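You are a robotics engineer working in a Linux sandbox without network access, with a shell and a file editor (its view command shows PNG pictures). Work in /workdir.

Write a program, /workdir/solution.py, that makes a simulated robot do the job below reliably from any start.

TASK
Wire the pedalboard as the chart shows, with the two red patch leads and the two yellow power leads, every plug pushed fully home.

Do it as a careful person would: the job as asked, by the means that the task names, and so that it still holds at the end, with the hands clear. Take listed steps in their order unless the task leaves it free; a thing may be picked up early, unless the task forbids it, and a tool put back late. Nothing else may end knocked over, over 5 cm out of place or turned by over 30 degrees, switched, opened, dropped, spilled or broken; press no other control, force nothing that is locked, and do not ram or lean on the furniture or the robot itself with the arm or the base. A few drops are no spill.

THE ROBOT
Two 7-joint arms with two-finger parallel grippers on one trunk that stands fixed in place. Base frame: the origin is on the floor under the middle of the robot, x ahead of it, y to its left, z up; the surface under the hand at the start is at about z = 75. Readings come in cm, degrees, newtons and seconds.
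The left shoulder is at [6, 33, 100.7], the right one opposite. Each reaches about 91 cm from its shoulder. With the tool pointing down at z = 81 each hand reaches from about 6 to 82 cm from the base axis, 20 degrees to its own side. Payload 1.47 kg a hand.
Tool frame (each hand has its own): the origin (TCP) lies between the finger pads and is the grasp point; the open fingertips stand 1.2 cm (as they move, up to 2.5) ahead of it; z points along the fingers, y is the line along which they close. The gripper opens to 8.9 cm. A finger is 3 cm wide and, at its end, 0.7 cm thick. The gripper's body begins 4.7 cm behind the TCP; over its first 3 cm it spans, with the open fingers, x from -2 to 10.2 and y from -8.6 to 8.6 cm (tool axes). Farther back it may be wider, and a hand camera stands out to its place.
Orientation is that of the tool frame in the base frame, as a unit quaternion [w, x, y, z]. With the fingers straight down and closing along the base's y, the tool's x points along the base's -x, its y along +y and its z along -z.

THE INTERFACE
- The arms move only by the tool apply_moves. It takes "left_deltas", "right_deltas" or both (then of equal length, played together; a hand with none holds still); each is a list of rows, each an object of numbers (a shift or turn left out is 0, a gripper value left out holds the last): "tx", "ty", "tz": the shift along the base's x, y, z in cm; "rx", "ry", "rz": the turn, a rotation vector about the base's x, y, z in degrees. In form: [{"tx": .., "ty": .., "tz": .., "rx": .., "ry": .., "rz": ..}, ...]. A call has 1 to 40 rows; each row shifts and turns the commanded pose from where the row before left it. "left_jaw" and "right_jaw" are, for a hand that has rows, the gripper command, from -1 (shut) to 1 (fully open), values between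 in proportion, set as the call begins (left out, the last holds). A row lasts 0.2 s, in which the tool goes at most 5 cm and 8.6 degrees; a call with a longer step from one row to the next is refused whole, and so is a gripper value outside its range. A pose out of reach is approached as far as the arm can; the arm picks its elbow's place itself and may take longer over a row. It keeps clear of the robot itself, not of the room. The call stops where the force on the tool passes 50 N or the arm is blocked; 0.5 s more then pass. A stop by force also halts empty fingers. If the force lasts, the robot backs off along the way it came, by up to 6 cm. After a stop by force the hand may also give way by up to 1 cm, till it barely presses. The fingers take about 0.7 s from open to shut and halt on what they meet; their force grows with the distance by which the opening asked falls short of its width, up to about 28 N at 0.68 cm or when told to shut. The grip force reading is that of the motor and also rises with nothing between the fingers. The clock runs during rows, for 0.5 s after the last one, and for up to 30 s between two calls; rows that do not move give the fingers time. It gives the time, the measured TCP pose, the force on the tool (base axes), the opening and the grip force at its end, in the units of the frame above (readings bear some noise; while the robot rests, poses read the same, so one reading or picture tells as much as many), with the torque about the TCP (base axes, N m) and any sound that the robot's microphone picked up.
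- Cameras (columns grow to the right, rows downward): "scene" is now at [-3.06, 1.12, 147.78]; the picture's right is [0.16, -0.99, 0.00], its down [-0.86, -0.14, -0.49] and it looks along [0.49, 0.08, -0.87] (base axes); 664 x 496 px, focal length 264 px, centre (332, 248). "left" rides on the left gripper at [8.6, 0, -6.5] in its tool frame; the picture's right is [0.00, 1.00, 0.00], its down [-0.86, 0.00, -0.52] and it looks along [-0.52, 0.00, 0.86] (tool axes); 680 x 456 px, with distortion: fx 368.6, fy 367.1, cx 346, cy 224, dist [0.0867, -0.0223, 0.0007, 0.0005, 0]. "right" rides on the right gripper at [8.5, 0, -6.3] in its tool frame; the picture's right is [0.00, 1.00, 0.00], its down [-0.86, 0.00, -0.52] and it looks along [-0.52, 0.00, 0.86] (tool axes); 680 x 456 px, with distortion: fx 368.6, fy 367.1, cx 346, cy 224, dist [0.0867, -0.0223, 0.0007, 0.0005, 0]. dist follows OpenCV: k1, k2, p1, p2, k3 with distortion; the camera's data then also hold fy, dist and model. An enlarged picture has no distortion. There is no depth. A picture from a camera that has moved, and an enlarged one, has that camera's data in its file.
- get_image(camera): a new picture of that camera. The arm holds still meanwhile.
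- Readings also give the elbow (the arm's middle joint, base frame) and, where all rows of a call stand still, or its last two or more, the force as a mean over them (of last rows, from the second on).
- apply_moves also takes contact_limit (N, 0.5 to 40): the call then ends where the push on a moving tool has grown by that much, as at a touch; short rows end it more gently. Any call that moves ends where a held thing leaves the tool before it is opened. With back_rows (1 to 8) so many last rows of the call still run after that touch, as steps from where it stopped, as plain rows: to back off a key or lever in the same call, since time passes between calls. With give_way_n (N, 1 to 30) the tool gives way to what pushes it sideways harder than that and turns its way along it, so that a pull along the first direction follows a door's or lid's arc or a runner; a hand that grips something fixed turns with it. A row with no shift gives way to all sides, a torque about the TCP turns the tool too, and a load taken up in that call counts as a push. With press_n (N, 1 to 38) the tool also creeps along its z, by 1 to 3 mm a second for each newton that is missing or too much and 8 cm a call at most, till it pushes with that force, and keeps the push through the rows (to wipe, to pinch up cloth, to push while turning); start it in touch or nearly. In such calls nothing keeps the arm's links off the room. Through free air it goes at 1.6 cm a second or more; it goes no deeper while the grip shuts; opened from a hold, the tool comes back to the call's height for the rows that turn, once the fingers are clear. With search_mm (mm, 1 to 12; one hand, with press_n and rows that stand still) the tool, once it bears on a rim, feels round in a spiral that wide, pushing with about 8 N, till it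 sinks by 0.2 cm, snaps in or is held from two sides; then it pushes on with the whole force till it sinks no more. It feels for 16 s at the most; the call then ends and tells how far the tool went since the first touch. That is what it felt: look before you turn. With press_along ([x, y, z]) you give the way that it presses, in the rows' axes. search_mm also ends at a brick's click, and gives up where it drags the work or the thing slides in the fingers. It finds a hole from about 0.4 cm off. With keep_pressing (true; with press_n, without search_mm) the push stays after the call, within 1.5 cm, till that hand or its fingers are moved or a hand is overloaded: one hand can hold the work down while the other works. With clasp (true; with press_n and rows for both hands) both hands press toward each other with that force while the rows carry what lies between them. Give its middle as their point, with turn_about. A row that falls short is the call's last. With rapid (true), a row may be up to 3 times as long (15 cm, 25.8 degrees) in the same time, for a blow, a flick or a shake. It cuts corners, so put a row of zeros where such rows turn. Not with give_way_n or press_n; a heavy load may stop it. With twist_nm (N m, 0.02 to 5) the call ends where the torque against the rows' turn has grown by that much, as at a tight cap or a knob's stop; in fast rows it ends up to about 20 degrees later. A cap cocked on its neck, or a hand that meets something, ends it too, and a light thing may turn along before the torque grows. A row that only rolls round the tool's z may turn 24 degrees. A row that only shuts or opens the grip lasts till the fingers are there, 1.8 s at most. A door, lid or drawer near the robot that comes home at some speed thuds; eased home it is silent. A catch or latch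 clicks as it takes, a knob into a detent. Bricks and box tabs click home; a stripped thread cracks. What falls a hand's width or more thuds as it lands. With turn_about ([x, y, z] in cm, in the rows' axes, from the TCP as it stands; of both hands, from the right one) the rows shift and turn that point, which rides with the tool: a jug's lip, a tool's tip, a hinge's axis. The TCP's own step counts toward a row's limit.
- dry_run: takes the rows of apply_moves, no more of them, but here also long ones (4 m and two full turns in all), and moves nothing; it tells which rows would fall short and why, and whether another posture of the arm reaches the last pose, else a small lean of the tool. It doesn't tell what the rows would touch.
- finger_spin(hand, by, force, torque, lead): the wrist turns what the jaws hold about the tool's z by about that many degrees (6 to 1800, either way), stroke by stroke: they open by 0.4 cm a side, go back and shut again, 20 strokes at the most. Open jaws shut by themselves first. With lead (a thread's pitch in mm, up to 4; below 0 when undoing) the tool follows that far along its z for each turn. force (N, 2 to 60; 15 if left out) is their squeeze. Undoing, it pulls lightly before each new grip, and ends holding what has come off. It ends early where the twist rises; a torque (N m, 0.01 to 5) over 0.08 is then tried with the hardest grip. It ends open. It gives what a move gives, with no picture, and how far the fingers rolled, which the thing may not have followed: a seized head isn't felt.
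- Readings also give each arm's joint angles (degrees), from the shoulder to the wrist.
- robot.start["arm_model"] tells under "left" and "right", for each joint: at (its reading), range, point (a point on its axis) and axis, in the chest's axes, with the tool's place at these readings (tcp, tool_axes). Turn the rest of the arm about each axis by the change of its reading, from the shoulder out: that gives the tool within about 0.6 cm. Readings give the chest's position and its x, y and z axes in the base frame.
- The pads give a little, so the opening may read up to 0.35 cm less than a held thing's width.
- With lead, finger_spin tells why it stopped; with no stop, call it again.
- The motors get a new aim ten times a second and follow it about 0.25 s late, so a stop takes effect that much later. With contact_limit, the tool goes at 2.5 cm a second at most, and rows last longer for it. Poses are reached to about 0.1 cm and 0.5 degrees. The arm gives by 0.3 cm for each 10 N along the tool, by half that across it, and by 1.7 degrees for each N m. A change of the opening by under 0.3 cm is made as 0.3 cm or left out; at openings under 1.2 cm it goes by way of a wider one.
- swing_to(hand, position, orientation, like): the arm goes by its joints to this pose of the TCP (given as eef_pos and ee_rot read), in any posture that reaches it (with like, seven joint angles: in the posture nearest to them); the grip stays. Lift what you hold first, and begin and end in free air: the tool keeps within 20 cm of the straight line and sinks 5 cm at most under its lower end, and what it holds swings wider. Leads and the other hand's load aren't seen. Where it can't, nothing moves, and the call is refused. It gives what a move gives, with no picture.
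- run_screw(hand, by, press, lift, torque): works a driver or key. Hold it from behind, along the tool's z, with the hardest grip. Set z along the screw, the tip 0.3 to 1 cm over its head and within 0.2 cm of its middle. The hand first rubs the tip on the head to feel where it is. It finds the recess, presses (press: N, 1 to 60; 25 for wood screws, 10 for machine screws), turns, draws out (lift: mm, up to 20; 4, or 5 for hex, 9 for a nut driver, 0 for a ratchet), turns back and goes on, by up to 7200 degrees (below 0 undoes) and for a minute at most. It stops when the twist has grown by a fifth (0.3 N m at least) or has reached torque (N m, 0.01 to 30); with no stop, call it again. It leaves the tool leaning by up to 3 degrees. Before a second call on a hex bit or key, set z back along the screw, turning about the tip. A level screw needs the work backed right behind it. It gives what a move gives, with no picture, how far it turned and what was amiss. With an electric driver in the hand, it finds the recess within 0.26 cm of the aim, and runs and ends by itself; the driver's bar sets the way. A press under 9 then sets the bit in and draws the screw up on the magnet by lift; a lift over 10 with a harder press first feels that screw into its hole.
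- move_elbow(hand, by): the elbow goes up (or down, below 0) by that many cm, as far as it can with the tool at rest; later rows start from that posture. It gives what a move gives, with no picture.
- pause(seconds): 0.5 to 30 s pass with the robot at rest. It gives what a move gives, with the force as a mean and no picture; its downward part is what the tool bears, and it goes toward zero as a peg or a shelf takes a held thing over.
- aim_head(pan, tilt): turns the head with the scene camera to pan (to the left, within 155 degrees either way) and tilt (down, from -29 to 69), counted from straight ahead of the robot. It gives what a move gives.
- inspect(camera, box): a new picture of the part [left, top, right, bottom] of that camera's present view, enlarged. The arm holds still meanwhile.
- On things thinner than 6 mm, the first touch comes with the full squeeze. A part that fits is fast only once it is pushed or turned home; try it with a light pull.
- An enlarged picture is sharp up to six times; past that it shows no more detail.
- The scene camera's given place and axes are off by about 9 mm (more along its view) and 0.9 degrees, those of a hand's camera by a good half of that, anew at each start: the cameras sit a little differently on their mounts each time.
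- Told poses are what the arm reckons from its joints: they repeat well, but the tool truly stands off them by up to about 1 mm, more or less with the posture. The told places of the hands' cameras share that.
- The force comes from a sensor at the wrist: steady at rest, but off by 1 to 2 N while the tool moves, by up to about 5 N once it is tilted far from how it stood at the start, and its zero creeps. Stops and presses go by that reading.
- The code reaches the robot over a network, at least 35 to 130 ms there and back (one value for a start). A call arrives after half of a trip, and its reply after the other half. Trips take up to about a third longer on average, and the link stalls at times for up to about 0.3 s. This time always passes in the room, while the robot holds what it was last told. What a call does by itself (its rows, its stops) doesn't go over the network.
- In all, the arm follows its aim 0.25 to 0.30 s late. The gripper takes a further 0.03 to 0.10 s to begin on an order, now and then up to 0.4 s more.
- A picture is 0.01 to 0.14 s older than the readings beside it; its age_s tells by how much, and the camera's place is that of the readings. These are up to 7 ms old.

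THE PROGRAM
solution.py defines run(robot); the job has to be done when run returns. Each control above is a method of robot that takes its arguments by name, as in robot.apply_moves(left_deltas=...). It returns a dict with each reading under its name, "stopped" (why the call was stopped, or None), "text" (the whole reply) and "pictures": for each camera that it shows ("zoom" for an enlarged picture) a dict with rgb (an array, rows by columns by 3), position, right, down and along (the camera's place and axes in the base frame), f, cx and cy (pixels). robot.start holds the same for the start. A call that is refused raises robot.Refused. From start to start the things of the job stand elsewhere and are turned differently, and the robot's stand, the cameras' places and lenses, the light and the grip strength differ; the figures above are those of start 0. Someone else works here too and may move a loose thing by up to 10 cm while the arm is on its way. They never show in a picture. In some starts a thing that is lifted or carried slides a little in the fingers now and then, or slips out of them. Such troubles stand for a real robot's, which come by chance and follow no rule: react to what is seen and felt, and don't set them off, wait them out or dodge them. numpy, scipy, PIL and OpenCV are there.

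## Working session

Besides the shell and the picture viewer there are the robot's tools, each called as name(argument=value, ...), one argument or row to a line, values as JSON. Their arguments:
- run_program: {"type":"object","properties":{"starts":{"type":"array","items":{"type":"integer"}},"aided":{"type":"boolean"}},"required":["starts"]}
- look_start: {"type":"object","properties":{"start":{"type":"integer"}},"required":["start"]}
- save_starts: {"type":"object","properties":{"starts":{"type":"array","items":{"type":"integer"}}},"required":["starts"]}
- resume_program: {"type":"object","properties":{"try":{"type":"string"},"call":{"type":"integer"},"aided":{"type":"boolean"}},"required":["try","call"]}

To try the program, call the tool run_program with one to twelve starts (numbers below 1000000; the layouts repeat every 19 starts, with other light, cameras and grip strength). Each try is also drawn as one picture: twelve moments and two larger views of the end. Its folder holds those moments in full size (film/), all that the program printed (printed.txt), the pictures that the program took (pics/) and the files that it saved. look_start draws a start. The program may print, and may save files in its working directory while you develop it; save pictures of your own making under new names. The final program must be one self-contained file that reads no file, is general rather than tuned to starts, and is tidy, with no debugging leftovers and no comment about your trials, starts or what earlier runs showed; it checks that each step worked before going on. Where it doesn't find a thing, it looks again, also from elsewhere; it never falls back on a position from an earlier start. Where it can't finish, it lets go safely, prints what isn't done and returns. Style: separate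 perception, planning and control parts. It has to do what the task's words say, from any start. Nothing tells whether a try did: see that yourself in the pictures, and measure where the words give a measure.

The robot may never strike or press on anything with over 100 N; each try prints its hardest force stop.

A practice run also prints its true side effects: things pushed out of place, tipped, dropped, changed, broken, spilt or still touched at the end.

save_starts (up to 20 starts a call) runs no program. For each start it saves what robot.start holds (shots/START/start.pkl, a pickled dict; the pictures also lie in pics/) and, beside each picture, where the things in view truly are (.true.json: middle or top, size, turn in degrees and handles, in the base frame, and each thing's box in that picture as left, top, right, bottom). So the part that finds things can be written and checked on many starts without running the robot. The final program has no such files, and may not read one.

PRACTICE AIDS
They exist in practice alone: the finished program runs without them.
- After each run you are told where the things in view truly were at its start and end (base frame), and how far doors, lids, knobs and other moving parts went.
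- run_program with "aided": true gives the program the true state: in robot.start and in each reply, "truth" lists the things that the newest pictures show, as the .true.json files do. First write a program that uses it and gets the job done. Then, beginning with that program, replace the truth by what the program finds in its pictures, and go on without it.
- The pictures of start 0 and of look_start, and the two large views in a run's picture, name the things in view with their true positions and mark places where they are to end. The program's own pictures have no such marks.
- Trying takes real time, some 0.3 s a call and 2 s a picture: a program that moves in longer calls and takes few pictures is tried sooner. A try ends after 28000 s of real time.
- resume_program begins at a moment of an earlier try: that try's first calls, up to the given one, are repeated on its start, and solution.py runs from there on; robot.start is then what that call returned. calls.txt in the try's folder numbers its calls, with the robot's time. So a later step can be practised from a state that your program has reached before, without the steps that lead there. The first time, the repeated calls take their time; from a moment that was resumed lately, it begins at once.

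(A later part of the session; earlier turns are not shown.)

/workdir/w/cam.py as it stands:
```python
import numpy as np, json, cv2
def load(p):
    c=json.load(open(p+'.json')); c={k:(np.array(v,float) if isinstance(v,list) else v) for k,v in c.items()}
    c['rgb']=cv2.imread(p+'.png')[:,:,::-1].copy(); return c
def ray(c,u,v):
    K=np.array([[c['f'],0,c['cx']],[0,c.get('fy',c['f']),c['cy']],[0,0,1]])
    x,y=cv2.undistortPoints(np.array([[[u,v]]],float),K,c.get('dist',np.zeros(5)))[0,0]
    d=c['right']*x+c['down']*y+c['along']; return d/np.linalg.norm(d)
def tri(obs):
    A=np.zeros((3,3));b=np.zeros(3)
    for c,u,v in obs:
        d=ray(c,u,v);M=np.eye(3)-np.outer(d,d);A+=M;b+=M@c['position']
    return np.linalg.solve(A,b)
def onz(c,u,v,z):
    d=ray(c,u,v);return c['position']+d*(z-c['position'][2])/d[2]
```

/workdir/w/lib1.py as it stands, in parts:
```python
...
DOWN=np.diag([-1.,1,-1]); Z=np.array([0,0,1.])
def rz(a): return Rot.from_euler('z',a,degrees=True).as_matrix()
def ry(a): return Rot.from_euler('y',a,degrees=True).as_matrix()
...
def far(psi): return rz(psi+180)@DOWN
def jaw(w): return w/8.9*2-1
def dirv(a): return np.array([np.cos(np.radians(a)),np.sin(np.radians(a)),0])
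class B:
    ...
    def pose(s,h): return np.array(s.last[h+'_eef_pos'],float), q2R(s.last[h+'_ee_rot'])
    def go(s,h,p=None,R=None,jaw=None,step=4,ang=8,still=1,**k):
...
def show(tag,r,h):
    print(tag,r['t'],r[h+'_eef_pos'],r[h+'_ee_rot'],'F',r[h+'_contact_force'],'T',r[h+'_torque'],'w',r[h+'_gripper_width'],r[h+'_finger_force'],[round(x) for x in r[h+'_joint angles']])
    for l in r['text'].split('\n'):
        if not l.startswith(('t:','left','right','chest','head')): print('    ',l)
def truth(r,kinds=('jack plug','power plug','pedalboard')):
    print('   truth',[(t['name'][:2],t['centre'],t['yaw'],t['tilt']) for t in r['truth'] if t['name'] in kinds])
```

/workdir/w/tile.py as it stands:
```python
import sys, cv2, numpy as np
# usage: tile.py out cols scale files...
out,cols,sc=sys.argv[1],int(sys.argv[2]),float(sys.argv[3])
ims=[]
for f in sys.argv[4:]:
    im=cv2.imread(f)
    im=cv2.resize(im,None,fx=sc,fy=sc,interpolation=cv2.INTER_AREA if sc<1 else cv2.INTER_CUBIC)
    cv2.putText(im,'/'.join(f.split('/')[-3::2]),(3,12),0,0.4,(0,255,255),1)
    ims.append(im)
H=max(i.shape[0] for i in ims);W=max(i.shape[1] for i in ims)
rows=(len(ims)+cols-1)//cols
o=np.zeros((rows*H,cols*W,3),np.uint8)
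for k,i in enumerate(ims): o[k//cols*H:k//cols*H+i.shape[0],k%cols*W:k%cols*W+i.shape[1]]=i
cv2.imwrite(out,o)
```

View /workdir/w/t.png

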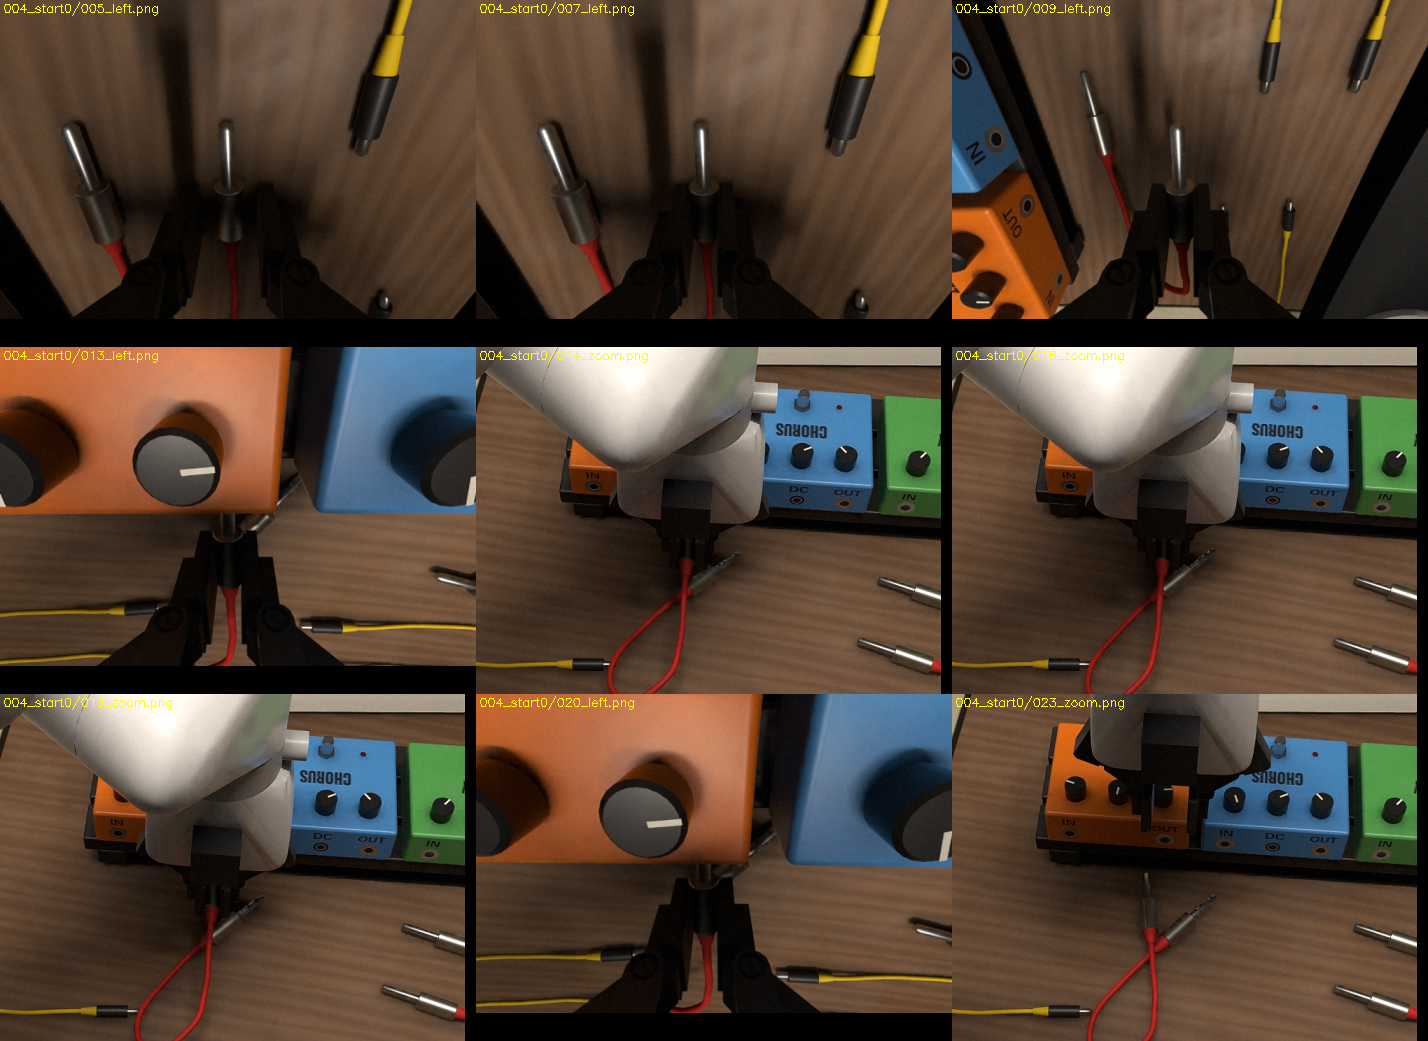

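```bash
cd /workdir; cat w/lib1.py > solution.py; cat >> solution.py <<'E'
def run(robot):
    b=B(robot)
    pb=[t for t in robot.start['truth'] if t['name']=='pedalboard'][0]
    yaw=pb['yaw']+90
    BX=dirv(yaw);BY=dirv(yaw+90);C=np.array(pb['centre'])
    def sock(y): return C-5.9*BX+y*BY
    log=[]
    def view(h,v,az,tilt,dist,zoom=False):
        R=rz(yaw+az)@ry(-tilt)@DOWN
        along=R@np.array([-0.517,0,0.856]);cam=sock(v)-along*dist+R@np.array([0.856,0,0.517])*(-0.0*dist)
        p=cam-R@np.array([8.6,0,-6.5])
        r=b.go(h,p,R,still=2)
        r=robot.get_image(camera=h);show('v',b.last,h)
        log.append((h,b.last,r['pictures'][h]))
        if zoom: robot.inspect(camera=h,box=[290,186,402,262])
    for h,o,sg in (('left','right',1),('right','left',-1)):
        b.go(o,[35,-42*sg,105],DOWN)
        view(h,6.15*sg,0,20,20)
        view(h,6.15,0,25,16,True)
        view(h,2.4,0,25,16,True)
        view(h,8*sg,40*sg,20,20)
        view(h,8*sg,-25*sg,20,20)
        view(h,14*sg,0,5,22)
        view(h,-6*sg,0,5,22)
        view(h,0,0,25,30)
        view(h,0,20*sg,10,26)
    pickle.dump(log,open('cal.pkl','wb'))
E
```

```text
(no output)
```

run_program(
  starts=[0],
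  aided=true,
)

```text
start 0: the program ran to its end; ended at 42 s after 42 calls; force stops 0; side effects: none; picture: runs/005_start0/film.png
truly, at the start (base frame, cm): red patch lead middle [37.6, 11.5, 75.4]; jack plug middle [41.1, 2.5, 75.7], turned -177.0 degrees; jack plug middle [35.1, 2.1, 75.7], turned -177.0 degrees; red patch lead middle [36.2, -21.4, 75.4]; jack plug middle [35.4, -11.8, 75.7], turned -13.0 degrees; jack plug middle [41.3, -13.1, 75.7], turned -13.0 degrees; yellow power lead middle [26.6, 23.4, 75.2]; power plug middle [31.1, 12.5, 75.5], turned -172.0 degrees; power plug middle [25.2, 11.7, 75.5], turned -172.0 degrees; yellow power lead middle [27.3, -14.0, 75.2]; power plug middle [23.8, -2.7, 75.5], turned 3.0 degrees; power plug middle [29.8, -2.4, 75.5], turned 3.0 degrees; pedalboard middle [52.0, -8.0, 79.7], turned -86.0 degrees; purple key switch middle [40.7, -47.8, 76.5], turned -180.0 degrees; orange key switch middle [49.1, -47.8, 76.5], turned -90.0 degrees; wiring chart middle [74.3, -5.1, 88.3], turned -82.0 degrees
truly, at the end (base frame, cm): red patch lead middle [37.6, 11.5, 75.4]; jack plug middle [41.1, 2.5, 75.7], turned -177.0 degrees; jack plug middle [35.1, 2.1, 75.7], turned -177.0 degrees; red patch lead middle [36.2, -21.4, 75.4]; jack plug middle [35.4, -11.8, 75.7], turned -13.0 degrees; jack plug middle [41.3, -13.1, 75.7], turned -13.0 degrees; yellow power lead middle [26.6, 23.4, 75.2]; power plug middle [31.1, 12.5, 75.5], turned -172.0 degrees; power plug middle [25.2, 11.7, 75.5], turned -172.0 degrees; yellow power lead middle [27.3, -14.0, 75.2]; power plug middle [23.8, -2.7, 75.5], turned 3.0 degrees; power plug middle [29.8, -2.4, 75.5], turned 3.0 degrees; pedalboard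 middle [52.0, -8.0, 79.7], turned -86.0 degrees; wiring chart middle [74.3, -5.1, 88.3], turned -82.0 degrees
.01] w 8.87 0.1 [71, 4, -21, 130, -25, 37, -106]
v 5.4 [42.93, -2.44, 86.35] [0.217, -0.033, 0.976, 0.008] F [0.0, 0.4, -0.1] T [-0.06, -0.02, 0.0] w 8.87 0.0 [71, 9, -22, 130, -34, 30, -99]
v 6.7 [43.17, -6.24, 86.31] [0.217, -0.033, 0.976, 0.008] F [-0.1, 0.1, -0.1] T [-0.02, -0.02, 0.01] w 8.87 0.0 [71, 15, -20, 123, -30, 32, -100]
v 9.0 [41.72, -4.04, 89.1] [0.161, -0.368, 0.913, 0.066] F [0.3, 0.1, -0.1] T [-0.02, 0.03, 0.02] w 8.87 0.1 [75, 16, -23, 112, -16, 56, -74]
v 11.9 [40.56, 1.48, 89.08] [0.172, 0.178, 0.968, -0.032] F [-0.2, -0.1, -0.3] T [0.01, -0.05, 0.02] w 8.87 0.1 [68, -4, -24, 142, -22, 25, -139]
v 13.7 [41.24, 5.27, 91.75] [0.042, -0.035, 0.999, 0.002] F [0.0, 0.0, -0.1] T [0.0, -0.01, 0.0] w 8.87 0.2 [66, -3, -26, 130, -6, 50, -132]
v 15.8 [42.65, -14.62, 91.64] [0.042, -0.035, 0.999, 0.003] F [0.1, -0.2, -0.2] T [0.03, 0.02, 0.01] w 8.87 0.1 [71, 27, -21, 92, 6, 60, -127]
v 17.6 [31.8, -9.36, 94.12] [0.217, -0.034, 0.976, 0.006] F [-0.1, 0.2, -0.1] T [-0.04, -0.02, 0.0] w 8.87 0.0 [90, 2, -23, 124, -31, 50, -90]
v 19.4 [39.18, -11.42, 94.27] [0.084, -0.204, 0.975, 0.016] F [-0.1, 0.0, -0.1] T [0.0, -0.02, 0.01] w 8.87 0.0 [82, 18, -29, 102, -1, 60, -101]
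v 26.0 [41.27, -14.89, 89.12] [0.174, -0.033, 0.984, 0.006] F [-0.3, 0.0, 0.5] T [0.0, -0.01, 0.0] w 8.87 0.1 [90, -33, -60, 151, -59, 44, -110]
v 27.9 [42.94, -2.44, 86.34] [0.217, -0.035, 0.975, 0.007] F [-0.3, -0.3, 0.6] T [0.04, -0.01, 0.01] w 8.87 0.1 [112, 5, -70, 140, -31, 21, -114]
v 29.2 [43.22, -6.21, 86.36] [0.216, -0.035, 0.976, 0.008] F [0.0, 0.0, 0.4] T [0.0, 0.02, 0.0] w 8.87 0.0 [112, -6, -75, 143, -51, 25, -104]
v 31.5 [42.39, -13.31, 89.1] [0.167, 0.306, 0.936, -0.052] F [-0.3, 0.0, 0.2] T [0.0, -0.03, 0.01] w 8.87 0.0 [100, -17, -62, 140, -46, 52, -75]
v 34.3 [42.09, -18.9, 89.07] [0.171, -0.247, 0.953, 0.044] F [-0.1, -0.1, 0.3] T [0.0, 0.0, 0.0] w 8.87 0.0 [87, -51, -68, 153, -67, 48, -142]
v 36.2 [43.27, -22.63, 91.67] [0.045, -0.036, 0.998, 0.001] F [0.1, 0.2, 0.1] T [-0.03, 0.02, -0.01] w 8.87 0.1 [91, -44, -66, 140, -47, 65, -132]
v 38.2 [41.85, -2.64, 91.68] [0.045, -0.036, 0.998, 0.001] F [-0.2, 0.4, 0.3] T [-0.05, -0.02, -0.01] w 8.87 0.0 [137, -24, -89, 124, -33, 57, -118]
v 40.1 [31.78, -9.43, 94.15] [0.216, -0.036, 0.976, 0.008] F [-0.1, -0.3, 0.4] T [0.03, 0.02, 0.02] w 8.87 0.0 [95, -45, -39, 155, -57, 61, -93]
v 42.0 [38.91, -6.3, 94.33] [0.085, 0.139, 0.987, -0.012] F [-0.1, 0.0, 0.1] T [0.0, 0.0, 0.0] w 8.87 0.1 [109, -23, -61, 132, -34, 60, -97]
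```

```bash
cd /workdir; R=$(ls -d runs/*|tail -1); ls $R; python3 w/tile.py w/t.png 3 0.7 $(ls $R/pics/*.png | tail -n +4|head -12)
```

```text
cal.pkl
calls.txt
film
film.png
pics
printed.txt
solution.py
```

View /workdir/w/t.png

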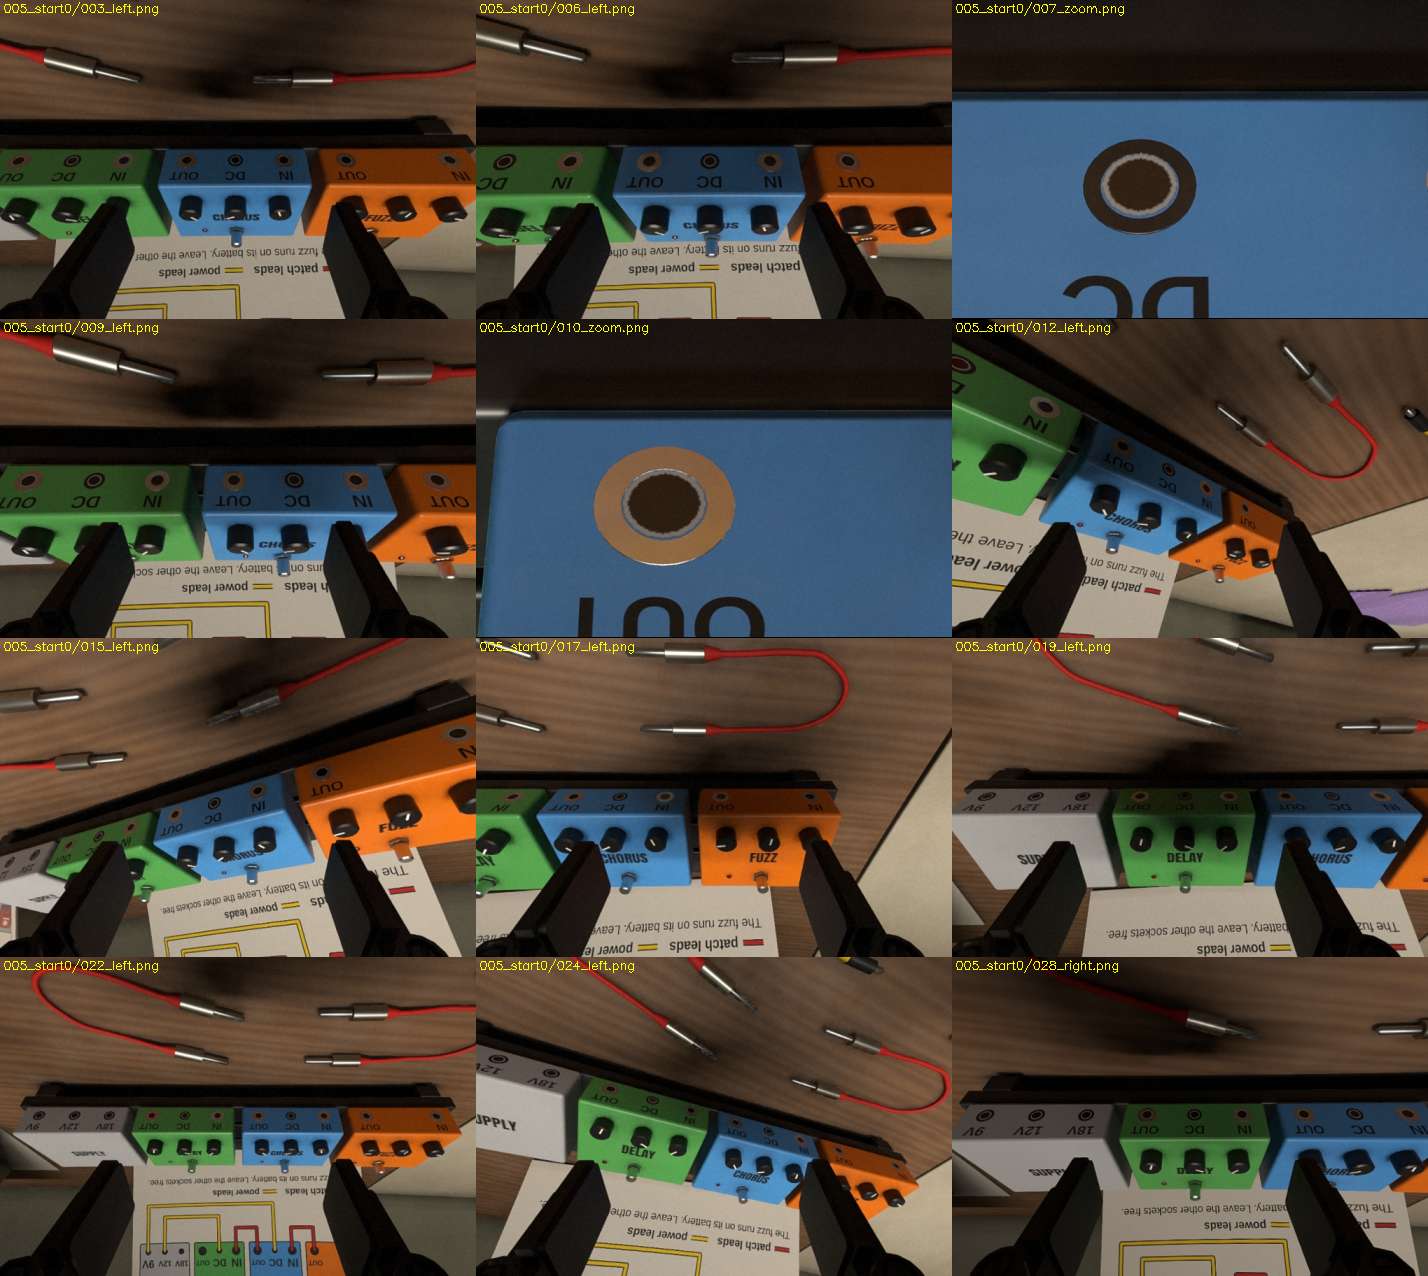

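```bash
cd /workdir/w; cat > t2.py <<'E'
import numpy as np, cv2, pickle,sys
from scipy.optimize import least_squares
from scipy.spatial.transform import Rotation as Rot
from lib1 import *
from cam import load
class Cam:
    def __init__(s,p,pos=None,R=None):
        s.rgb=p['rgb'];s.pos=np.array(p['position'],float) if pos is None else pos
        s.R=np.array([p['right'],p['down'],p['along']],float).T if R is None else R
        s.f=np.array([p['f'],p.get('fy',p['f'])]);s.c=np.array([p['cx'],p['cy']]);s.d=np.array(p.get('dist',np.zeros(5)))
    def proj(s,P):
        q=(P-s.pos)@s.R;x=q[...,0]/q[...,2];y=q[...,1]/q[...,2];r=x*x+y*y
        k1,k2,p1,p2,k3=s.d;g=1+r*(k1+r*(k2+r*k3))
        return np.stack([x*g+2*p1*x*y+p2*(r+2*x*x),y*g+p1*(r+2*y*y)+2*p2*x*y],-1)*s.f+s.c
    def samp(s,P):
        uv=s.proj(P).astype(np.float32)
        return cv2.remap(s.rgb.astype(np.float32),uv[...,0],uv[...,1],cv2.INTER_CUBIC)
def ringscore(im,radii,res):
    im=cv2.GaussianBlur(np.sqrt(np.maximum(im,0)+4),(0,0),1.0)
    gx=cv2.Sobel(im,-1,1,0)/8;gy=cv2.Sobel(im,-1,0,1)/8
    a=(gx*gx-gy*gy).sum(-1);b=(2*gx*gy).sum(-1);m=np.sqrt(a*a+b*b);n=m+0.01
    a/=n;b/=n
    k=int(max(radii)/res)+4;y,x=np.mgrid[-k:k+1,-k:k+1];r=np.hypot(x,y);t=np.arctan2(y,x)
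    w=sum(np.exp(-0.5*((r-q/res)/1.0)**2)/q for q in radii);w/=w.sum()
    return cv2.filter2D(a,-1,w*np.cos(2*t))+cv2.filter2D(b,-1,w*np.sin(2*t))
S=[(22.2,'j'),(14.7,'j'),(9.9,'j'),(6.15,'d'),(2.4,'j'),(-2.4,'j'),(-6.15,'d'),(-9.9,'j'),(-14.7,'d'),(-18.45,'d'),(-22.2,'d')]
RAD={'j':[0.36,0.78],'d':[0.33,0.44,0.62]}
def main():
    log=pickle.load(open('../runs/005_start0/cal.pkl','rb'))
    BX=dirv(4);BY=dirv(94);C=np.array([52,-8,79.55])
    res=0.025;g=np.arange(-80,81)*res
    for hand in ('left','right'):
        obs=[];tiles=[]
        for h,r,p in log:
            if h!=hand: continue
            c=Cam(p);row=[]
            for i,(v,k) in enumerate(S):
                o=C-5.7*BX+v*BY;uv=c.proj(o)
                P=o+g[None,:,None]*(-BY)+g[:,None,None]*(-Z)
                im=c.samp(P);sc=ringscore(im,RAD[k],res)[30:-30,30:-30]
                j=np.unravel_index(sc.argmax(),sc.shape);ok=20<uv[0]<660 and sc.max()>0.3
                t=np.clip(im,0,255).astype(np.uint8)
                cv2.circle(t,(int(j[1]+30),int(j[0]+30)),2,(0,255,0) if ok else (255,0,0),-1);cv2.putText(t,'%.2f'%sc.max(),(2,12),0,.4,(255,255,255))
                row.append(t[20:-20,20:-20])
                if ok: obs.append((c,i,c.proj(P[j[0]+30,j[1]+30])))
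            tiles.append(np.hstack(row))
        cv2.imwrite(f't_{hand}.png',np.vstack(tiles)[:,:,::-1])
        def f(x,free=True):
            e=[]
            for c,i,uv in obs:
                cc=Cam.__new__(Cam);cc.__dict__=dict(c.__dict__);cc.pos=c.pos+c.R@x[:3];cc.R=c.R@Rot.from_rotvec(x[3:6],degrees=True).as_matrix()
                P=np.array([52,-8,x[6]])+x[7]*dirv(x[8])+(S[i][0]+x[9+i])*dirv(x[8]+90)
                e+=list(cc.proj(P)-uv)
            return np.r_[e,x[:6]*0.3]
        x0=np.r_[np.zeros(6),79.5,-5.8,4,np.zeros(11)]
        o=least_squares(f,x0,loss='soft_l1',f_scale=0.7)
        print(hand,len(obs),o.x[:9],o.x[9:]+[s[0] for s in S],'rms',np.sqrt(np.mean(o.fun**2)),np.median(abs(o.fun)))
        print(np.sqrt(np.diag(np.linalg.inv(o.jac.T@o.jac)))[:10]*0.5)
if __name__=='__main__': main()
E
python3 t2.py
```

```text
left 72 [ 0.68  0.35 -0.97 -0.01 -0.06  0.23 80.44 -6.08  3.69] [ 22.39  14.79   9.97   6.16   2.35  -2.46  -6.25 -10.08 -14.87 -18.66 -22.47] rms 0.39243137476428214 0.1483395792781721
[0.02 0.04 0.03 0.05 0.04 0.03 0.04 0.01 0.05 0.03]
right 73 [ 0.18  0.14 -1.38 -0.33 -0.77  0.51 80.34 -6.15  3.45] [ 22.37  14.74   9.94   6.15   2.36  -2.44  -6.24 -10.03 -14.82 -18.6  -22.41] rms 0.3410982989512006 0.18467601608809048
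[0.02 0.04 0.03 0.05 0.04 0.03 0.04 0.01 0.05 0.03]
```

View /workdir/w/t_left.png

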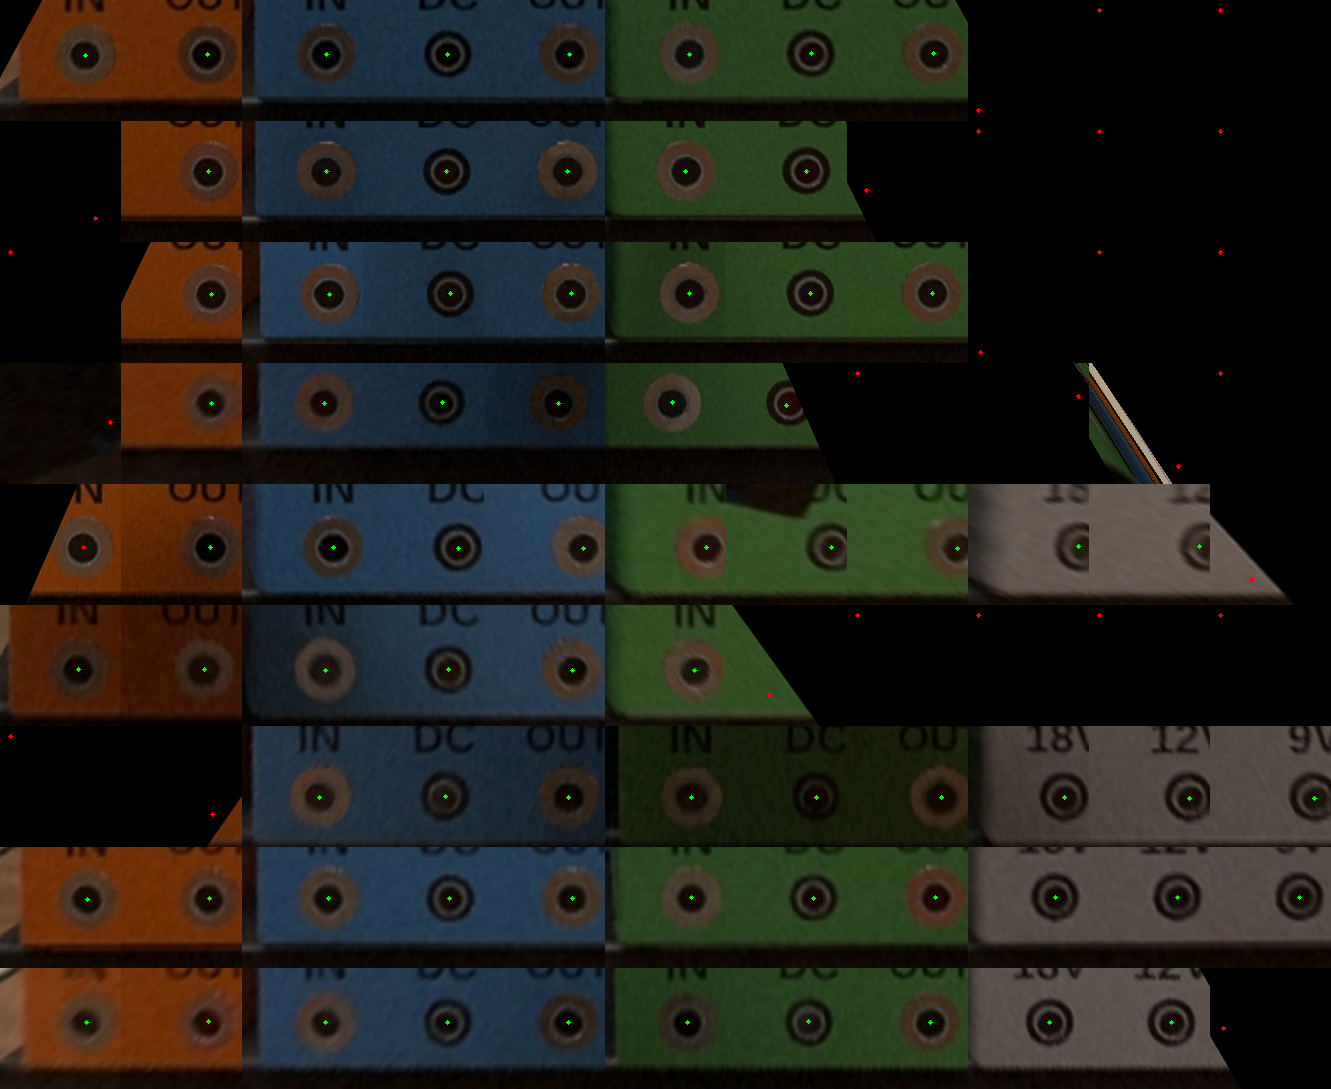

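```bash
cd /workdir; cat w/lib1.py > solution.py; cat >> solution.py <<'E'
def run(robot):
    b=B(robot);h='left'
    BX=dirv(3.6);BY=dirv(93.6);C=np.array([52,-8,80.4])
    def sock(y): return C-6.1*BX+y*BY
    def look(): truth(robot.inspect(camera='scene',box=[250,170,470,330]))
    def pick(c,psi,back,w):
        g=np.array([c[0],c[1],0])-back*dirv(psi)
        r=b.go(h,g+[0,0,max(82,b.cmd[h][0][2])],far(psi),jaw=jaw(w+1.4))
        r=b.go(h,g+[0,0,77.62],step=1.5,still=2)
        r=b.go(h,jaw=-1,still=4);show('shut',r,h)
        return g
    def insert(v,reach,zoff):
        s=sock(v); off=Z*zoff
        r=b.go(h,s-BX*(reach+1)+Z*5,far(3.6),step=2)
        r=b.go(h,s-BX*(reach+.5)+off,step=1,still=2);show('pre',r,h)
        for i in range(10):
            r=b.go(h,b.cmd[h][0]+BX*(0.4 if reach>4 else 0.2),step=0.1,contact_limit=6,still=0);show('in',r,h)
            if r['stopped']:break
        look()
        r=b.go(h,still=3,press_n=20,search_mm=4,press_along=list(map(float,BX)));show('search',r,h)
        print('depth',(s-b.pose(h)[0])@BX)
        look()
        r=b.go(h,jaw=jaw(2.4),still=3);show('open',r,h)
        r=b.go(h,b.cmd[h][0]+Z*10,step=2)
        r=b.go(h,[30,30,100],far(0));look()
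    b.go('right',[35,-45,105],DOWN)
    g=pick([35.1,2.1],-87,1.2,1.4)
    r=b.go(h,g+[0,0,110],step=2,still=3);show('up',r,h)
    truth(robot.inspect(camera='scene',box=[200,100,470,300]))
    r=b.go(h,[32,-2,110],far(0),step=2,still=5)
    truth(robot.inspect(camera='scene',box=[200,100,470,300]))
    r=b.go(h,[32,-2,103],step=1)
    truth(robot.inspect(camera='scene',box=[200,100,470,300]))
    r=b.go(h,[36,5,95],step=1)
    truth(robot.inspect(camera='scene',box=[200,100,470,300]))
    insert(14.8,4.8,1.9)
    g=pick([29.8,-2.4],93,0.5,1.0)
    r=b.go(h,g+[0,0,90],step=2,still=3);show('up',r,h)
    look()
    insert(6.2,2.8,2.1)
    r=b.go(h,[36,5,90],ry(-20)@DOWN)
    robot.get_image(camera=h)
    robot.inspect(camera=h,box=[170,100,510,328])
E
```

```text
(no output)
```

run_program(
  starts=[0],
  aided=true,
)

```text
start 0: the program ran to its end; ended at 112 s after 55 calls; force stops 0; side effects: none; picture: runs/006_start0/film.png
truly, at the start (base frame, cm): red patch lead middle [37.6, 11.5, 75.4]; jack plug middle [41.1, 2.5, 75.7], turned -177.0 degrees; jack plug middle [35.1, 2.1, 75.7], turned -177.0 degrees; red patch lead middle [36.2, -21.4, 75.4]; jack plug middle [35.4, -11.8, 75.7], turned -13.0 degrees; jack plug middle [41.3, -13.1, 75.7], turned -13.0 degrees; yellow power lead middle [26.6, 23.4, 75.2]; power plug middle [31.1, 12.5, 75.5], turned -172.0 degrees; power plug middle [25.2, 11.7, 75.5], turned -172.0 degrees; yellow power lead middle [27.3, -14.0, 75.2]; power plug middle [23.8, -2.7, 75.5], turned 3.0 degrees; power plug middle [29.8, -2.4, 75.5], turned 3.0 degrees; pedalboard middle [52.0, -8.0, 79.7], turned -86.0 degrees; purple key switch middle [40.7, -47.8, 76.5], turned -180.0 degrees; orange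 key switch middle [49.1, -47.8, 76.5], turned -90.0 degrees; wiring chart middle [74.3, -5.1, 88.3], turned -82.0 degrees
truly, at the end (base frame, cm): red patch lead middle [34.9, 8.1, 78.7]; jack plug middle [30.0, 0.9, 75.7], turned 143.0 degrees; jack plug middle [44.5, 6.4, 80.4], turned -87.0 degrees; red patch lead middle [36.2, -21.4, 75.4]; jack plug middle [35.4, -11.8, 75.7], turned -13.0 degrees; jack plug middle [41.3, -13.1, 75.7], turned -13.0 degrees; yellow power lead middle [26.6, 23.4, 75.2]; power plug middle [31.1, 12.5, 75.5], turned -172.0 degrees; power plug middle [25.2, 11.7, 75.5], turned -172.0 degrees; yellow power lead middle [27.3, -14.2, 75.2]; power plug middle [23.8, -2.7, 75.5], turned 3.0 degrees; power plug middle [29.9, -2.7, 75.5], turned 3.0 degrees; pedalboard middle [52.1, -7.9, 79.7], turned -86.0 degrees; purple key switch middle [40.7, -47.8, 76.5], turned -180.0 degrees; blue key switch middle [44.9, -52.2, 76.5], turned 0.0 degrees; switch rack middle [44.9, -50.0, 75.5], turned -90.0 degrees
02, 0.999, 0.032, 0.0] F [0.3, -0.2, -0.2] T [0.01, 0.05, 0.0] w 0.0 22.0 [13, 22, 33, 118, -17, 44, 59]
in 76.2 [43.09, -2.33, 82.47] [0.002, 0.999, 0.032, 0.0] F [0.0, -0.2, -0.3] T [0.02, 0.0, 0.0] w 0.0 22.8 [13, 22, 33, 118, -17, 45, 59]
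in 77.4 [43.27, -2.33, 82.46] [0.002, 0.999, 0.032, 0.0] F [-0.2, -0.1, -0.1] T [0.01, -0.02, 0.0] w 0.0 22.5 [13, 22, 32, 117, -17, 45, 59]
in 78.6 [43.47, -2.31, 82.46] [0.002, 0.999, 0.032, 0.0] F [-0.3, -0.1, -0.3] T [0.01, -0.04, 0.0] w 0.0 23.0 [13, 23, 32, 117, -17, 45, 59]
in 79.8 [43.68, -2.38, 82.47] [0.002, 0.999, 0.032, 0.0] F [-0.4, -0.3, -0.4] T [0.03, -0.05, 0.0] w 0.0 22.4 [13, 23, 32, 116, -17, 45, 58]
in 81.0 [43.93, -2.34, 82.49] [0.002, 0.999, 0.032, 0.0] F [0.0, 0.0, -0.2] T [0.0, 0.0, 0.0] w 0.0 22.5 [13, 23, 32, 116, -17, 45, 58]
in 82.2 [44.04, -2.34, 82.44] [0.002, 0.999, 0.032, 0.0] F [-1.8, 0.1, 0.0] T [0.03, 0.01, 0.01] w 0.0 22.2 [13, 23, 32, 116, -17, 45, 58]
in 83.3 [44.04, -2.34, 82.44] [0.002, 1.0, 0.031, -0.001] F [-6.0, 0.9, 1.6] T [-0.01, 0.0, 0.03] w 0.0 21.9 [13, 23, 32, 116, -17, 46, 58]
   truth [('ja', [30.0, 0.9, 75.7], 143.0, 90), ('ja', [44.4, 6.4, 80.4], -87.0, 89), ('ja', [35.4, -11.8, 75.7], -13.0, 90), ('ja', [41.3, -13.1, 75.7], -13.0, 90), ('po', [31.1, 12.5, 75.5], -172.0, 90), ('po', [25.2, 11.7, 75.5], -172.0, 90), ('po', [23.8, -2.7, 75.5], 3.0, 90), ('po', [29.9, -2.7, 75.5], 3.0, 90), ('pe', [52.0, -8.0, 79.7], -86.0, 0)]
search 100.2 [44.1, -2.01, 82.05] [0.001, 1.0, 0.027, -0.002] F [-8.3, -3.2, -0.1] T [0.03, -0.07, -0.01] w 0.0 21.9 [13, 24, 31, 116, -17, 45, 57]
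     the left tool went since the first touch: [0.05, 0.33, -0.43]
depth 1.408295942602754
   truth [('ja', [30.0, 0.9, 75.7], 143.0, 90), ('ja', [44.5, 6.4, 80.4], -87.0, 90), ('ja', [35.4, -11.8, 75.7], -13.0, 90), ('ja', [41.3, -13.1, 75.7], -13.0, 90), ('po', [31.1, 12.5, 75.5], -172.0, 90), ('po', [25.2, 11.7, 75.5], -172.0, 90), ('po', [23.8, -2.7, 75.5], 3.0, 90), ('po', [29.9, -2.7, 75.5], 3.0, 90), ('pe', [52.1, -7.9, 79.7], -86.0, 0)]
open 102.2 [44.09, -2.01, 82.05] [0.001, 1.0, 0.027, -0.001] F [-0.3, -0.5, 0.1] T [0.06, 0.02, 0.01] w 2.39 0.0 [13, 23, 31, 116, -17, 45, 57]
   truth [('ja', [30.0, 0.9, 75.7], 143.0, 90), ('ja', [44.5, 6.4, 80.4], -87.0, 90), ('ja', [35.4, -11.8, 75.7], -13.0, 90), ('ja', [41.3, -13.1, 75.7], -13.0, 90), ('po', [31.1, 12.5, 75.5], -172.0, 90), ('po', [25.2, 11.7, 75.5], -172.0, 90), ('po', [23.8, -2.7, 75.5], 3.0, 90), ('po', [29.9, -2.7, 75.5], 3.0, 90)]
```

```bash
cd /workdir; R=$(ls -d runs/*|tail -1); cut -c1-230 $R/printed.txt; python3 w/tile.py w/t.png 3 0.7 $(ls $R/pics/*.png | tail -n +4)
```

```text
shut 11.8 [35.01, 3.35, 77.64] [-0.001, 0.725, -0.688, 0.0] F [0.4, 0.1, -0.2] T [-0.02, 0.06, 0.0] w 1.37 28.1 [60, 11, -14, 140, 5, 29, -45]
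up 16.4 [35.04, 3.27, 109.94] [-0.001, 0.725, -0.688, 0.0] F [0.0, -0.4, -0.6] T [0.04, 0.02, 0.0] w 1.37 28.2 [58, -12, -11, 108, -2, 84, -39]
   truth [('ja', [37.0, 12.0, 85.1], -41.0, 11), ('ja', [35.1, 2.1, 108.0], -177.0, 90), ('ja', [35.4, -11.8, 75.7], -13.0, 90), ('ja', [41.3, -13.1, 75.7], -13.0, 90), ('po', [31.1, 12.5, 75.5], -172.0, 90), ('po', [25.2, 11.7, 7
   truth [('ja', [23.6, -0.1, 85.0], 46.0, 10), ('ja', [33.2, -2.0, 108.0], -90.0, 90), ('ja', [35.4, -11.8, 75.7], -13.0, 90), ('ja', [41.3, -13.1, 75.7], -13.0, 90), ('po', [31.1, 12.5, 75.5], -172.0, 90), ('po', [25.2, 11.7, 75
   truth [('ja', [24.0, 0.4, 78.5], 41.0, 13), ('ja', [33.2, -2.0, 101.0], -90.0, 90), ('ja', [35.4, -11.8, 75.7], -13.0, 90), ('ja', [41.3, -13.1, 75.7], -13.0, 90), ('po', [31.1, 12.5, 75.5], -172.0, 90), ('po', [25.2, 11.7, 75.
   truth [('ja', [25.7, 4.5, 78.0], -52.0, 35), ('ja', [37.1, 5.0, 93.0], -90.0, 90), ('ja', [35.4, -11.8, 75.7], -13.0, 90), ('ja', [41.3, -13.1, 75.7], -13.0, 90), ('po', [31.1, 12.5, 75.5], -172.0, 90), ('po', [25.2, 11.7, 75.5
pre 29.5 [39.62, 6.12, 82.26] [0.0, 1.0, 0.031, -0.002] F [0.2, 0.0, -0.2] T [0.0, 0.03, 0.0] w 1.37 27.9 [49, 6, -10, 136, 2, 38, 41]
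in 31.1 [40.02, 6.14, 82.23] [-0.001, 1.0, 0.031, -0.002] F [0.0, -0.1, -0.3] T [0.01, 0.01, 0.0] w 1.37 27.6 [48, 7, -10, 135, 2, 38, 40]
in 32.7 [40.32, 6.12, 82.24] [-0.001, 1.0, 0.031, -0.002] F [-2.9, 0.3, 1.4] T [0.0, -0.06, 0.01] w 1.37 28.1 [48, 7, -10, 135, 2, 38, 40]
in 34.3 [40.77, 6.17, 82.33] [0.0, 1.0, 0.031, 0.001] F [0.0, 0.1, 2.2] T [0.0, -0.09, 0.0] w 1.37 28.1 [48, 8, -10, 134, 2, 38, 40]
in 35.9 [41.08, 6.18, 82.33] [0.0, 1.0, 0.031, 0.001] F [-2.9, 0.3, 3.2] T [0.03, -0.12, 0.03] w 1.37 27.1 [48, 8, -10, 134, 2, 38, 39]
in 37.5 [41.32, 6.22, 82.31] [-0.001, 1.0, 0.03, 0.0] F [-5.4, 0.4, 4.1] T [0.01, -0.12, 0.03] w 1.37 28.1 [48, 8, -10, 133, 2, 39, 39]
in 39.2 [41.81, 6.27, 82.28] [0.0, 1.0, 0.029, 0.0] F [-3.9, -0.9, 3.9] T [-0.01, -0.11, -0.03] w 1.37 27.6 [47, 9, -11, 133, 3, 39, 38]
in 41.1 [41.99, 6.26, 82.29] [0.0, 1.0, 0.029, -0.002] F [0.9, -0.2, 0.1] T [-0.01, -0.03, 0.01] w 1.37 28.4 [47, 9, -11, 132, 3, 39, 38]
     stopped in row 5 (left hand): the force on the tool changed by as much as was asked; the commanded pose now lies on the row's line, as far along as the tool got
   truth [('ja', [29.9, 0.6, 75.7], 148.0, 90), ('ja', [43.2, 6.3, 80.4], -87.0, 91), ('ja', [35.4, -11.8, 75.7], -13.0, 90), ('ja', [41.3, -13.1, 75.7], -13.0, 90), ('po', [31.1, 12.5, 75.5], -172.0, 90), ('po', [25.2, 11.7, 75.5
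search 50.4 [43.41, 6.33, 82.37] [-0.001, 0.999, 0.029, -0.04] F [1.0, -1.2, -1.2] T [0.02, 0.03, -0.02] w 1.37 28.3 [44, 13, -10, 126, 7, 45, 33]
     the left tool went since the first touch: [1.4, 0.11, 0.06]
     heard: snap
     stopped in row 4 (left hand): it sank and bears again, or is held from two sides; the commanded pose is now the measured one
depth 1.5732614523437993
   truth [('ja', [30.0, 0.6, 75.7], 145.0, 90), ('ja', [44.4, 6.4, 80.4], -87.0, 89), ('ja', [35.4, -11.8, 75.7], -13.0, 90), ('ja', [41.3, -13.1, 75.7], -13.0, 90), ('po', [31.1, 12.5, 75.5], -172.0, 90), ('po', [25.2, 11.7, 75.5
open 52.1 [43.41, 6.33, 82.37] [-0.001, 0.999, 0.029, -0.04] F [0.1, -0.2, 0.1] T [0.03, 0.01, -0.01] w 2.39 0.0 [44, 13, -10, 126, 7, 45, 33]
   truth [('ja', [30.0, 0.6, 75.7], 145.0, 90), ('ja', [44.4, 6.4, 80.4], -87.0, 89), ('ja', [35.4, -11.8, 75.7], -13.0, 90), ('ja', [41.3, -13.1, 75.7], -13.0, 90), ('po', [31.1, 12.5, 75.5], -172.0, 90), ('po', [25.2, 11.7, 75.5
shut 65.5 [30.04, -3.15, 78.32] [0.005, 0.688, 0.725, 0.001] F [-0.7, 0.3, 15.3] T [0.17, 0.02, 0.0] w 0.0 21.2 [27, 14, 29, 136, -13, 31, 159]
up 66.5 [29.85, -2.86, 82.11] [0.002, 0.689, 0.725, 0.0] F [0.0, -0.4, 0.1] T [0.07, 0.02, 0.0] w 0.0 22.4 [25, 7, 32, 136, -6, 37, 154]
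     stopped in row 3 (left hand): the held thing left the tool; the commanded pose is now the measured one
   truth [('ja', [30.0, 0.9, 75.7], 143.0, 90), ('ja', [44.4, 6.4, 80.4], -87.0, 89), ('ja', [35.4, -11.8, 75.7], -13.0, 90), ('ja', [41.3, -13.1, 75.7], -13.0, 90), ('po', [31.1, 12.5, 75.5], -172.0, 90), ('po', [25.2, 11.7, 75.5
pre 71.3 [42.27, -2.32, 82.44] [0.002, 0.999, 0.032, 0.0] F [0.2, -0.3, -0.2] T [0.04, 0.03, 0.0] w 0.0 22.7 [13, 21, 33, 119, -16, 44, 59]
in 72.5 [42.43, -2.28, 82.44] [0.002, 0.999, 0.032, 0.0] F [-0.1, 0.0, 0.2] T [-0.01, -0.02, 0.0] w 0.0 22.8 [13, 21, 33, 119, -16, 44, 59]
in 73.7 [42.65, -2.37, 82.44] [0.002, 0.999, 0.032, 0.0] F [-0.1, 0.0, 0.0] T [-0.02, -0.01, 0.0] w 0.0 23.0 [13, 22, 33, 118, -16, 44, 59]
in 75.0 [42.84, -2.38, 82.48] [0.002, 0.999, 0.032, 0.0] F [0.3, -0.2, -0.2] T [0.01, 0.05, 0.0] w 0.0 22.0 [13, 22, 33, 118, -17, 44, 59]
in 76.2 [43.09, -2.33, 82.47] [0.002, 0.999, 0.032, 0.0] F [0.0, -0.2, -0.3] T [0.02, 0.0, 0.0] w 0.0 22.8 [13, 22, 33, 118, -17, 45, 59]
in 77.4 [43.27, -2.33, 82.46] [0.002, 0.999, 0.032, 0.0] F [-0.2, -0.1, -0.1] T [0.01, -0.02, 0.0] w 0.0 22.5 [13, 22, 32, 117, -17, 45, 59]
in 78.6 [43.47, -2.31, 82.46] [0.002, 0.999, 0.032, 0.0] F [-0.3, -0.1, -0.3] T [0.01, -0.04, 0.0] w 0.0 23.0 [13, 23, 32, 117, -17, 45, 59]
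in 79.8 [43.68, -2.38, 82.47] [0.002, 0.999, 0.032, 0.0] F [-0.4, -0.3, -0.4] T [0.03, -0.05, 0.0] w 0.0 22.4 [13, 23, 32, 116, -17, 45, 58]
in 81.0 [43.93, -2.34, 82.49] [0.002, 0.999, 0.032, 0.0] F [0.0, 0.0, -0.2] T [0.0, 0.0, 0.0] w 0.0 22.5 [13, 23, 32, 116, -17, 45, 58]
in 82.2 [44.04, -2.34, 82.44] [0.002, 0.999, 0.032, 0.0] F [-1.8, 0.1, 0.0] T [0.03, 0.01, 0.01] w 0.0 22.2 [13, 23, 32, 116, -17, 45, 58]
in 83.3 [44.04, -2.34, 82.44] [0.002, 1.0, 0.031, -0.001] F [-6.0, 0.9, 1.6] T [-0.01, 0.0, 0.03] w 0.0 21.9 [13, 23, 32, 116, -17, 46, 58]
   truth [('ja', [30.0, 0.9, 75.7], 143.0, 90), ('ja', [44.4, 6.4, 80.4], -87.0, 89), ('ja', [35.4, -11.8, 75.7], -13.0, 90), ('ja', [41.3, -13.1, 75.7], -13.0, 90), ('po', [31.1, 12.5, 75.5], -172.0, 90), ('po', [25.2, 11.7, 75.5
search 100.2 [44.1, -2.01, 82.05] [0.001, 1.0, 0.027, -0.002] F [-8.3, -3.2, -0.1] T [0.03, -0.07, -0.01] w 0.0 21.9 [13, 24, 31, 116, -17, 45, 57]
     the left tool went since the first touch: [0.05, 0.33, -0.43]
depth 1.408295942602754
   truth [('ja', [30.0, 0.9, 75.7], 143.0, 90), ('ja', [44.5, 6.4, 80.4], -87.0, 90), ('ja', [35.4, -11.8, 75.7], -13.0, 90), ('ja', [41.3, -13.1, 75.7], -13.0, 90), ('po', [31.1, 12.5, 75.5], -172.0, 90), ('po', [25.2, 11.7, 75.5
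open 102.2 [44.09, -2.01, 82.05] [0.001, 1.0, 0.027, -0.001] F [-0.3, -0.5, 0.1] T [0.06, 0.02, 0.01] w 2.39 0.0 [13, 23, 31, 116, -17, 45, 57]
   truth [('ja', [30.0, 0.9, 75.7], 143.0, 90), ('ja', [44.5, 6.4, 80.4], -87.0, 90), ('ja', [35.4, -11.8, 75.7], -13.0, 90), ('ja', [41.3, -13.1, 75.7], -13.0, 90), ('po', [31.1, 12.5, 75.5], -172.0, 90), ('po', [25.2, 11.7, 75.5
```

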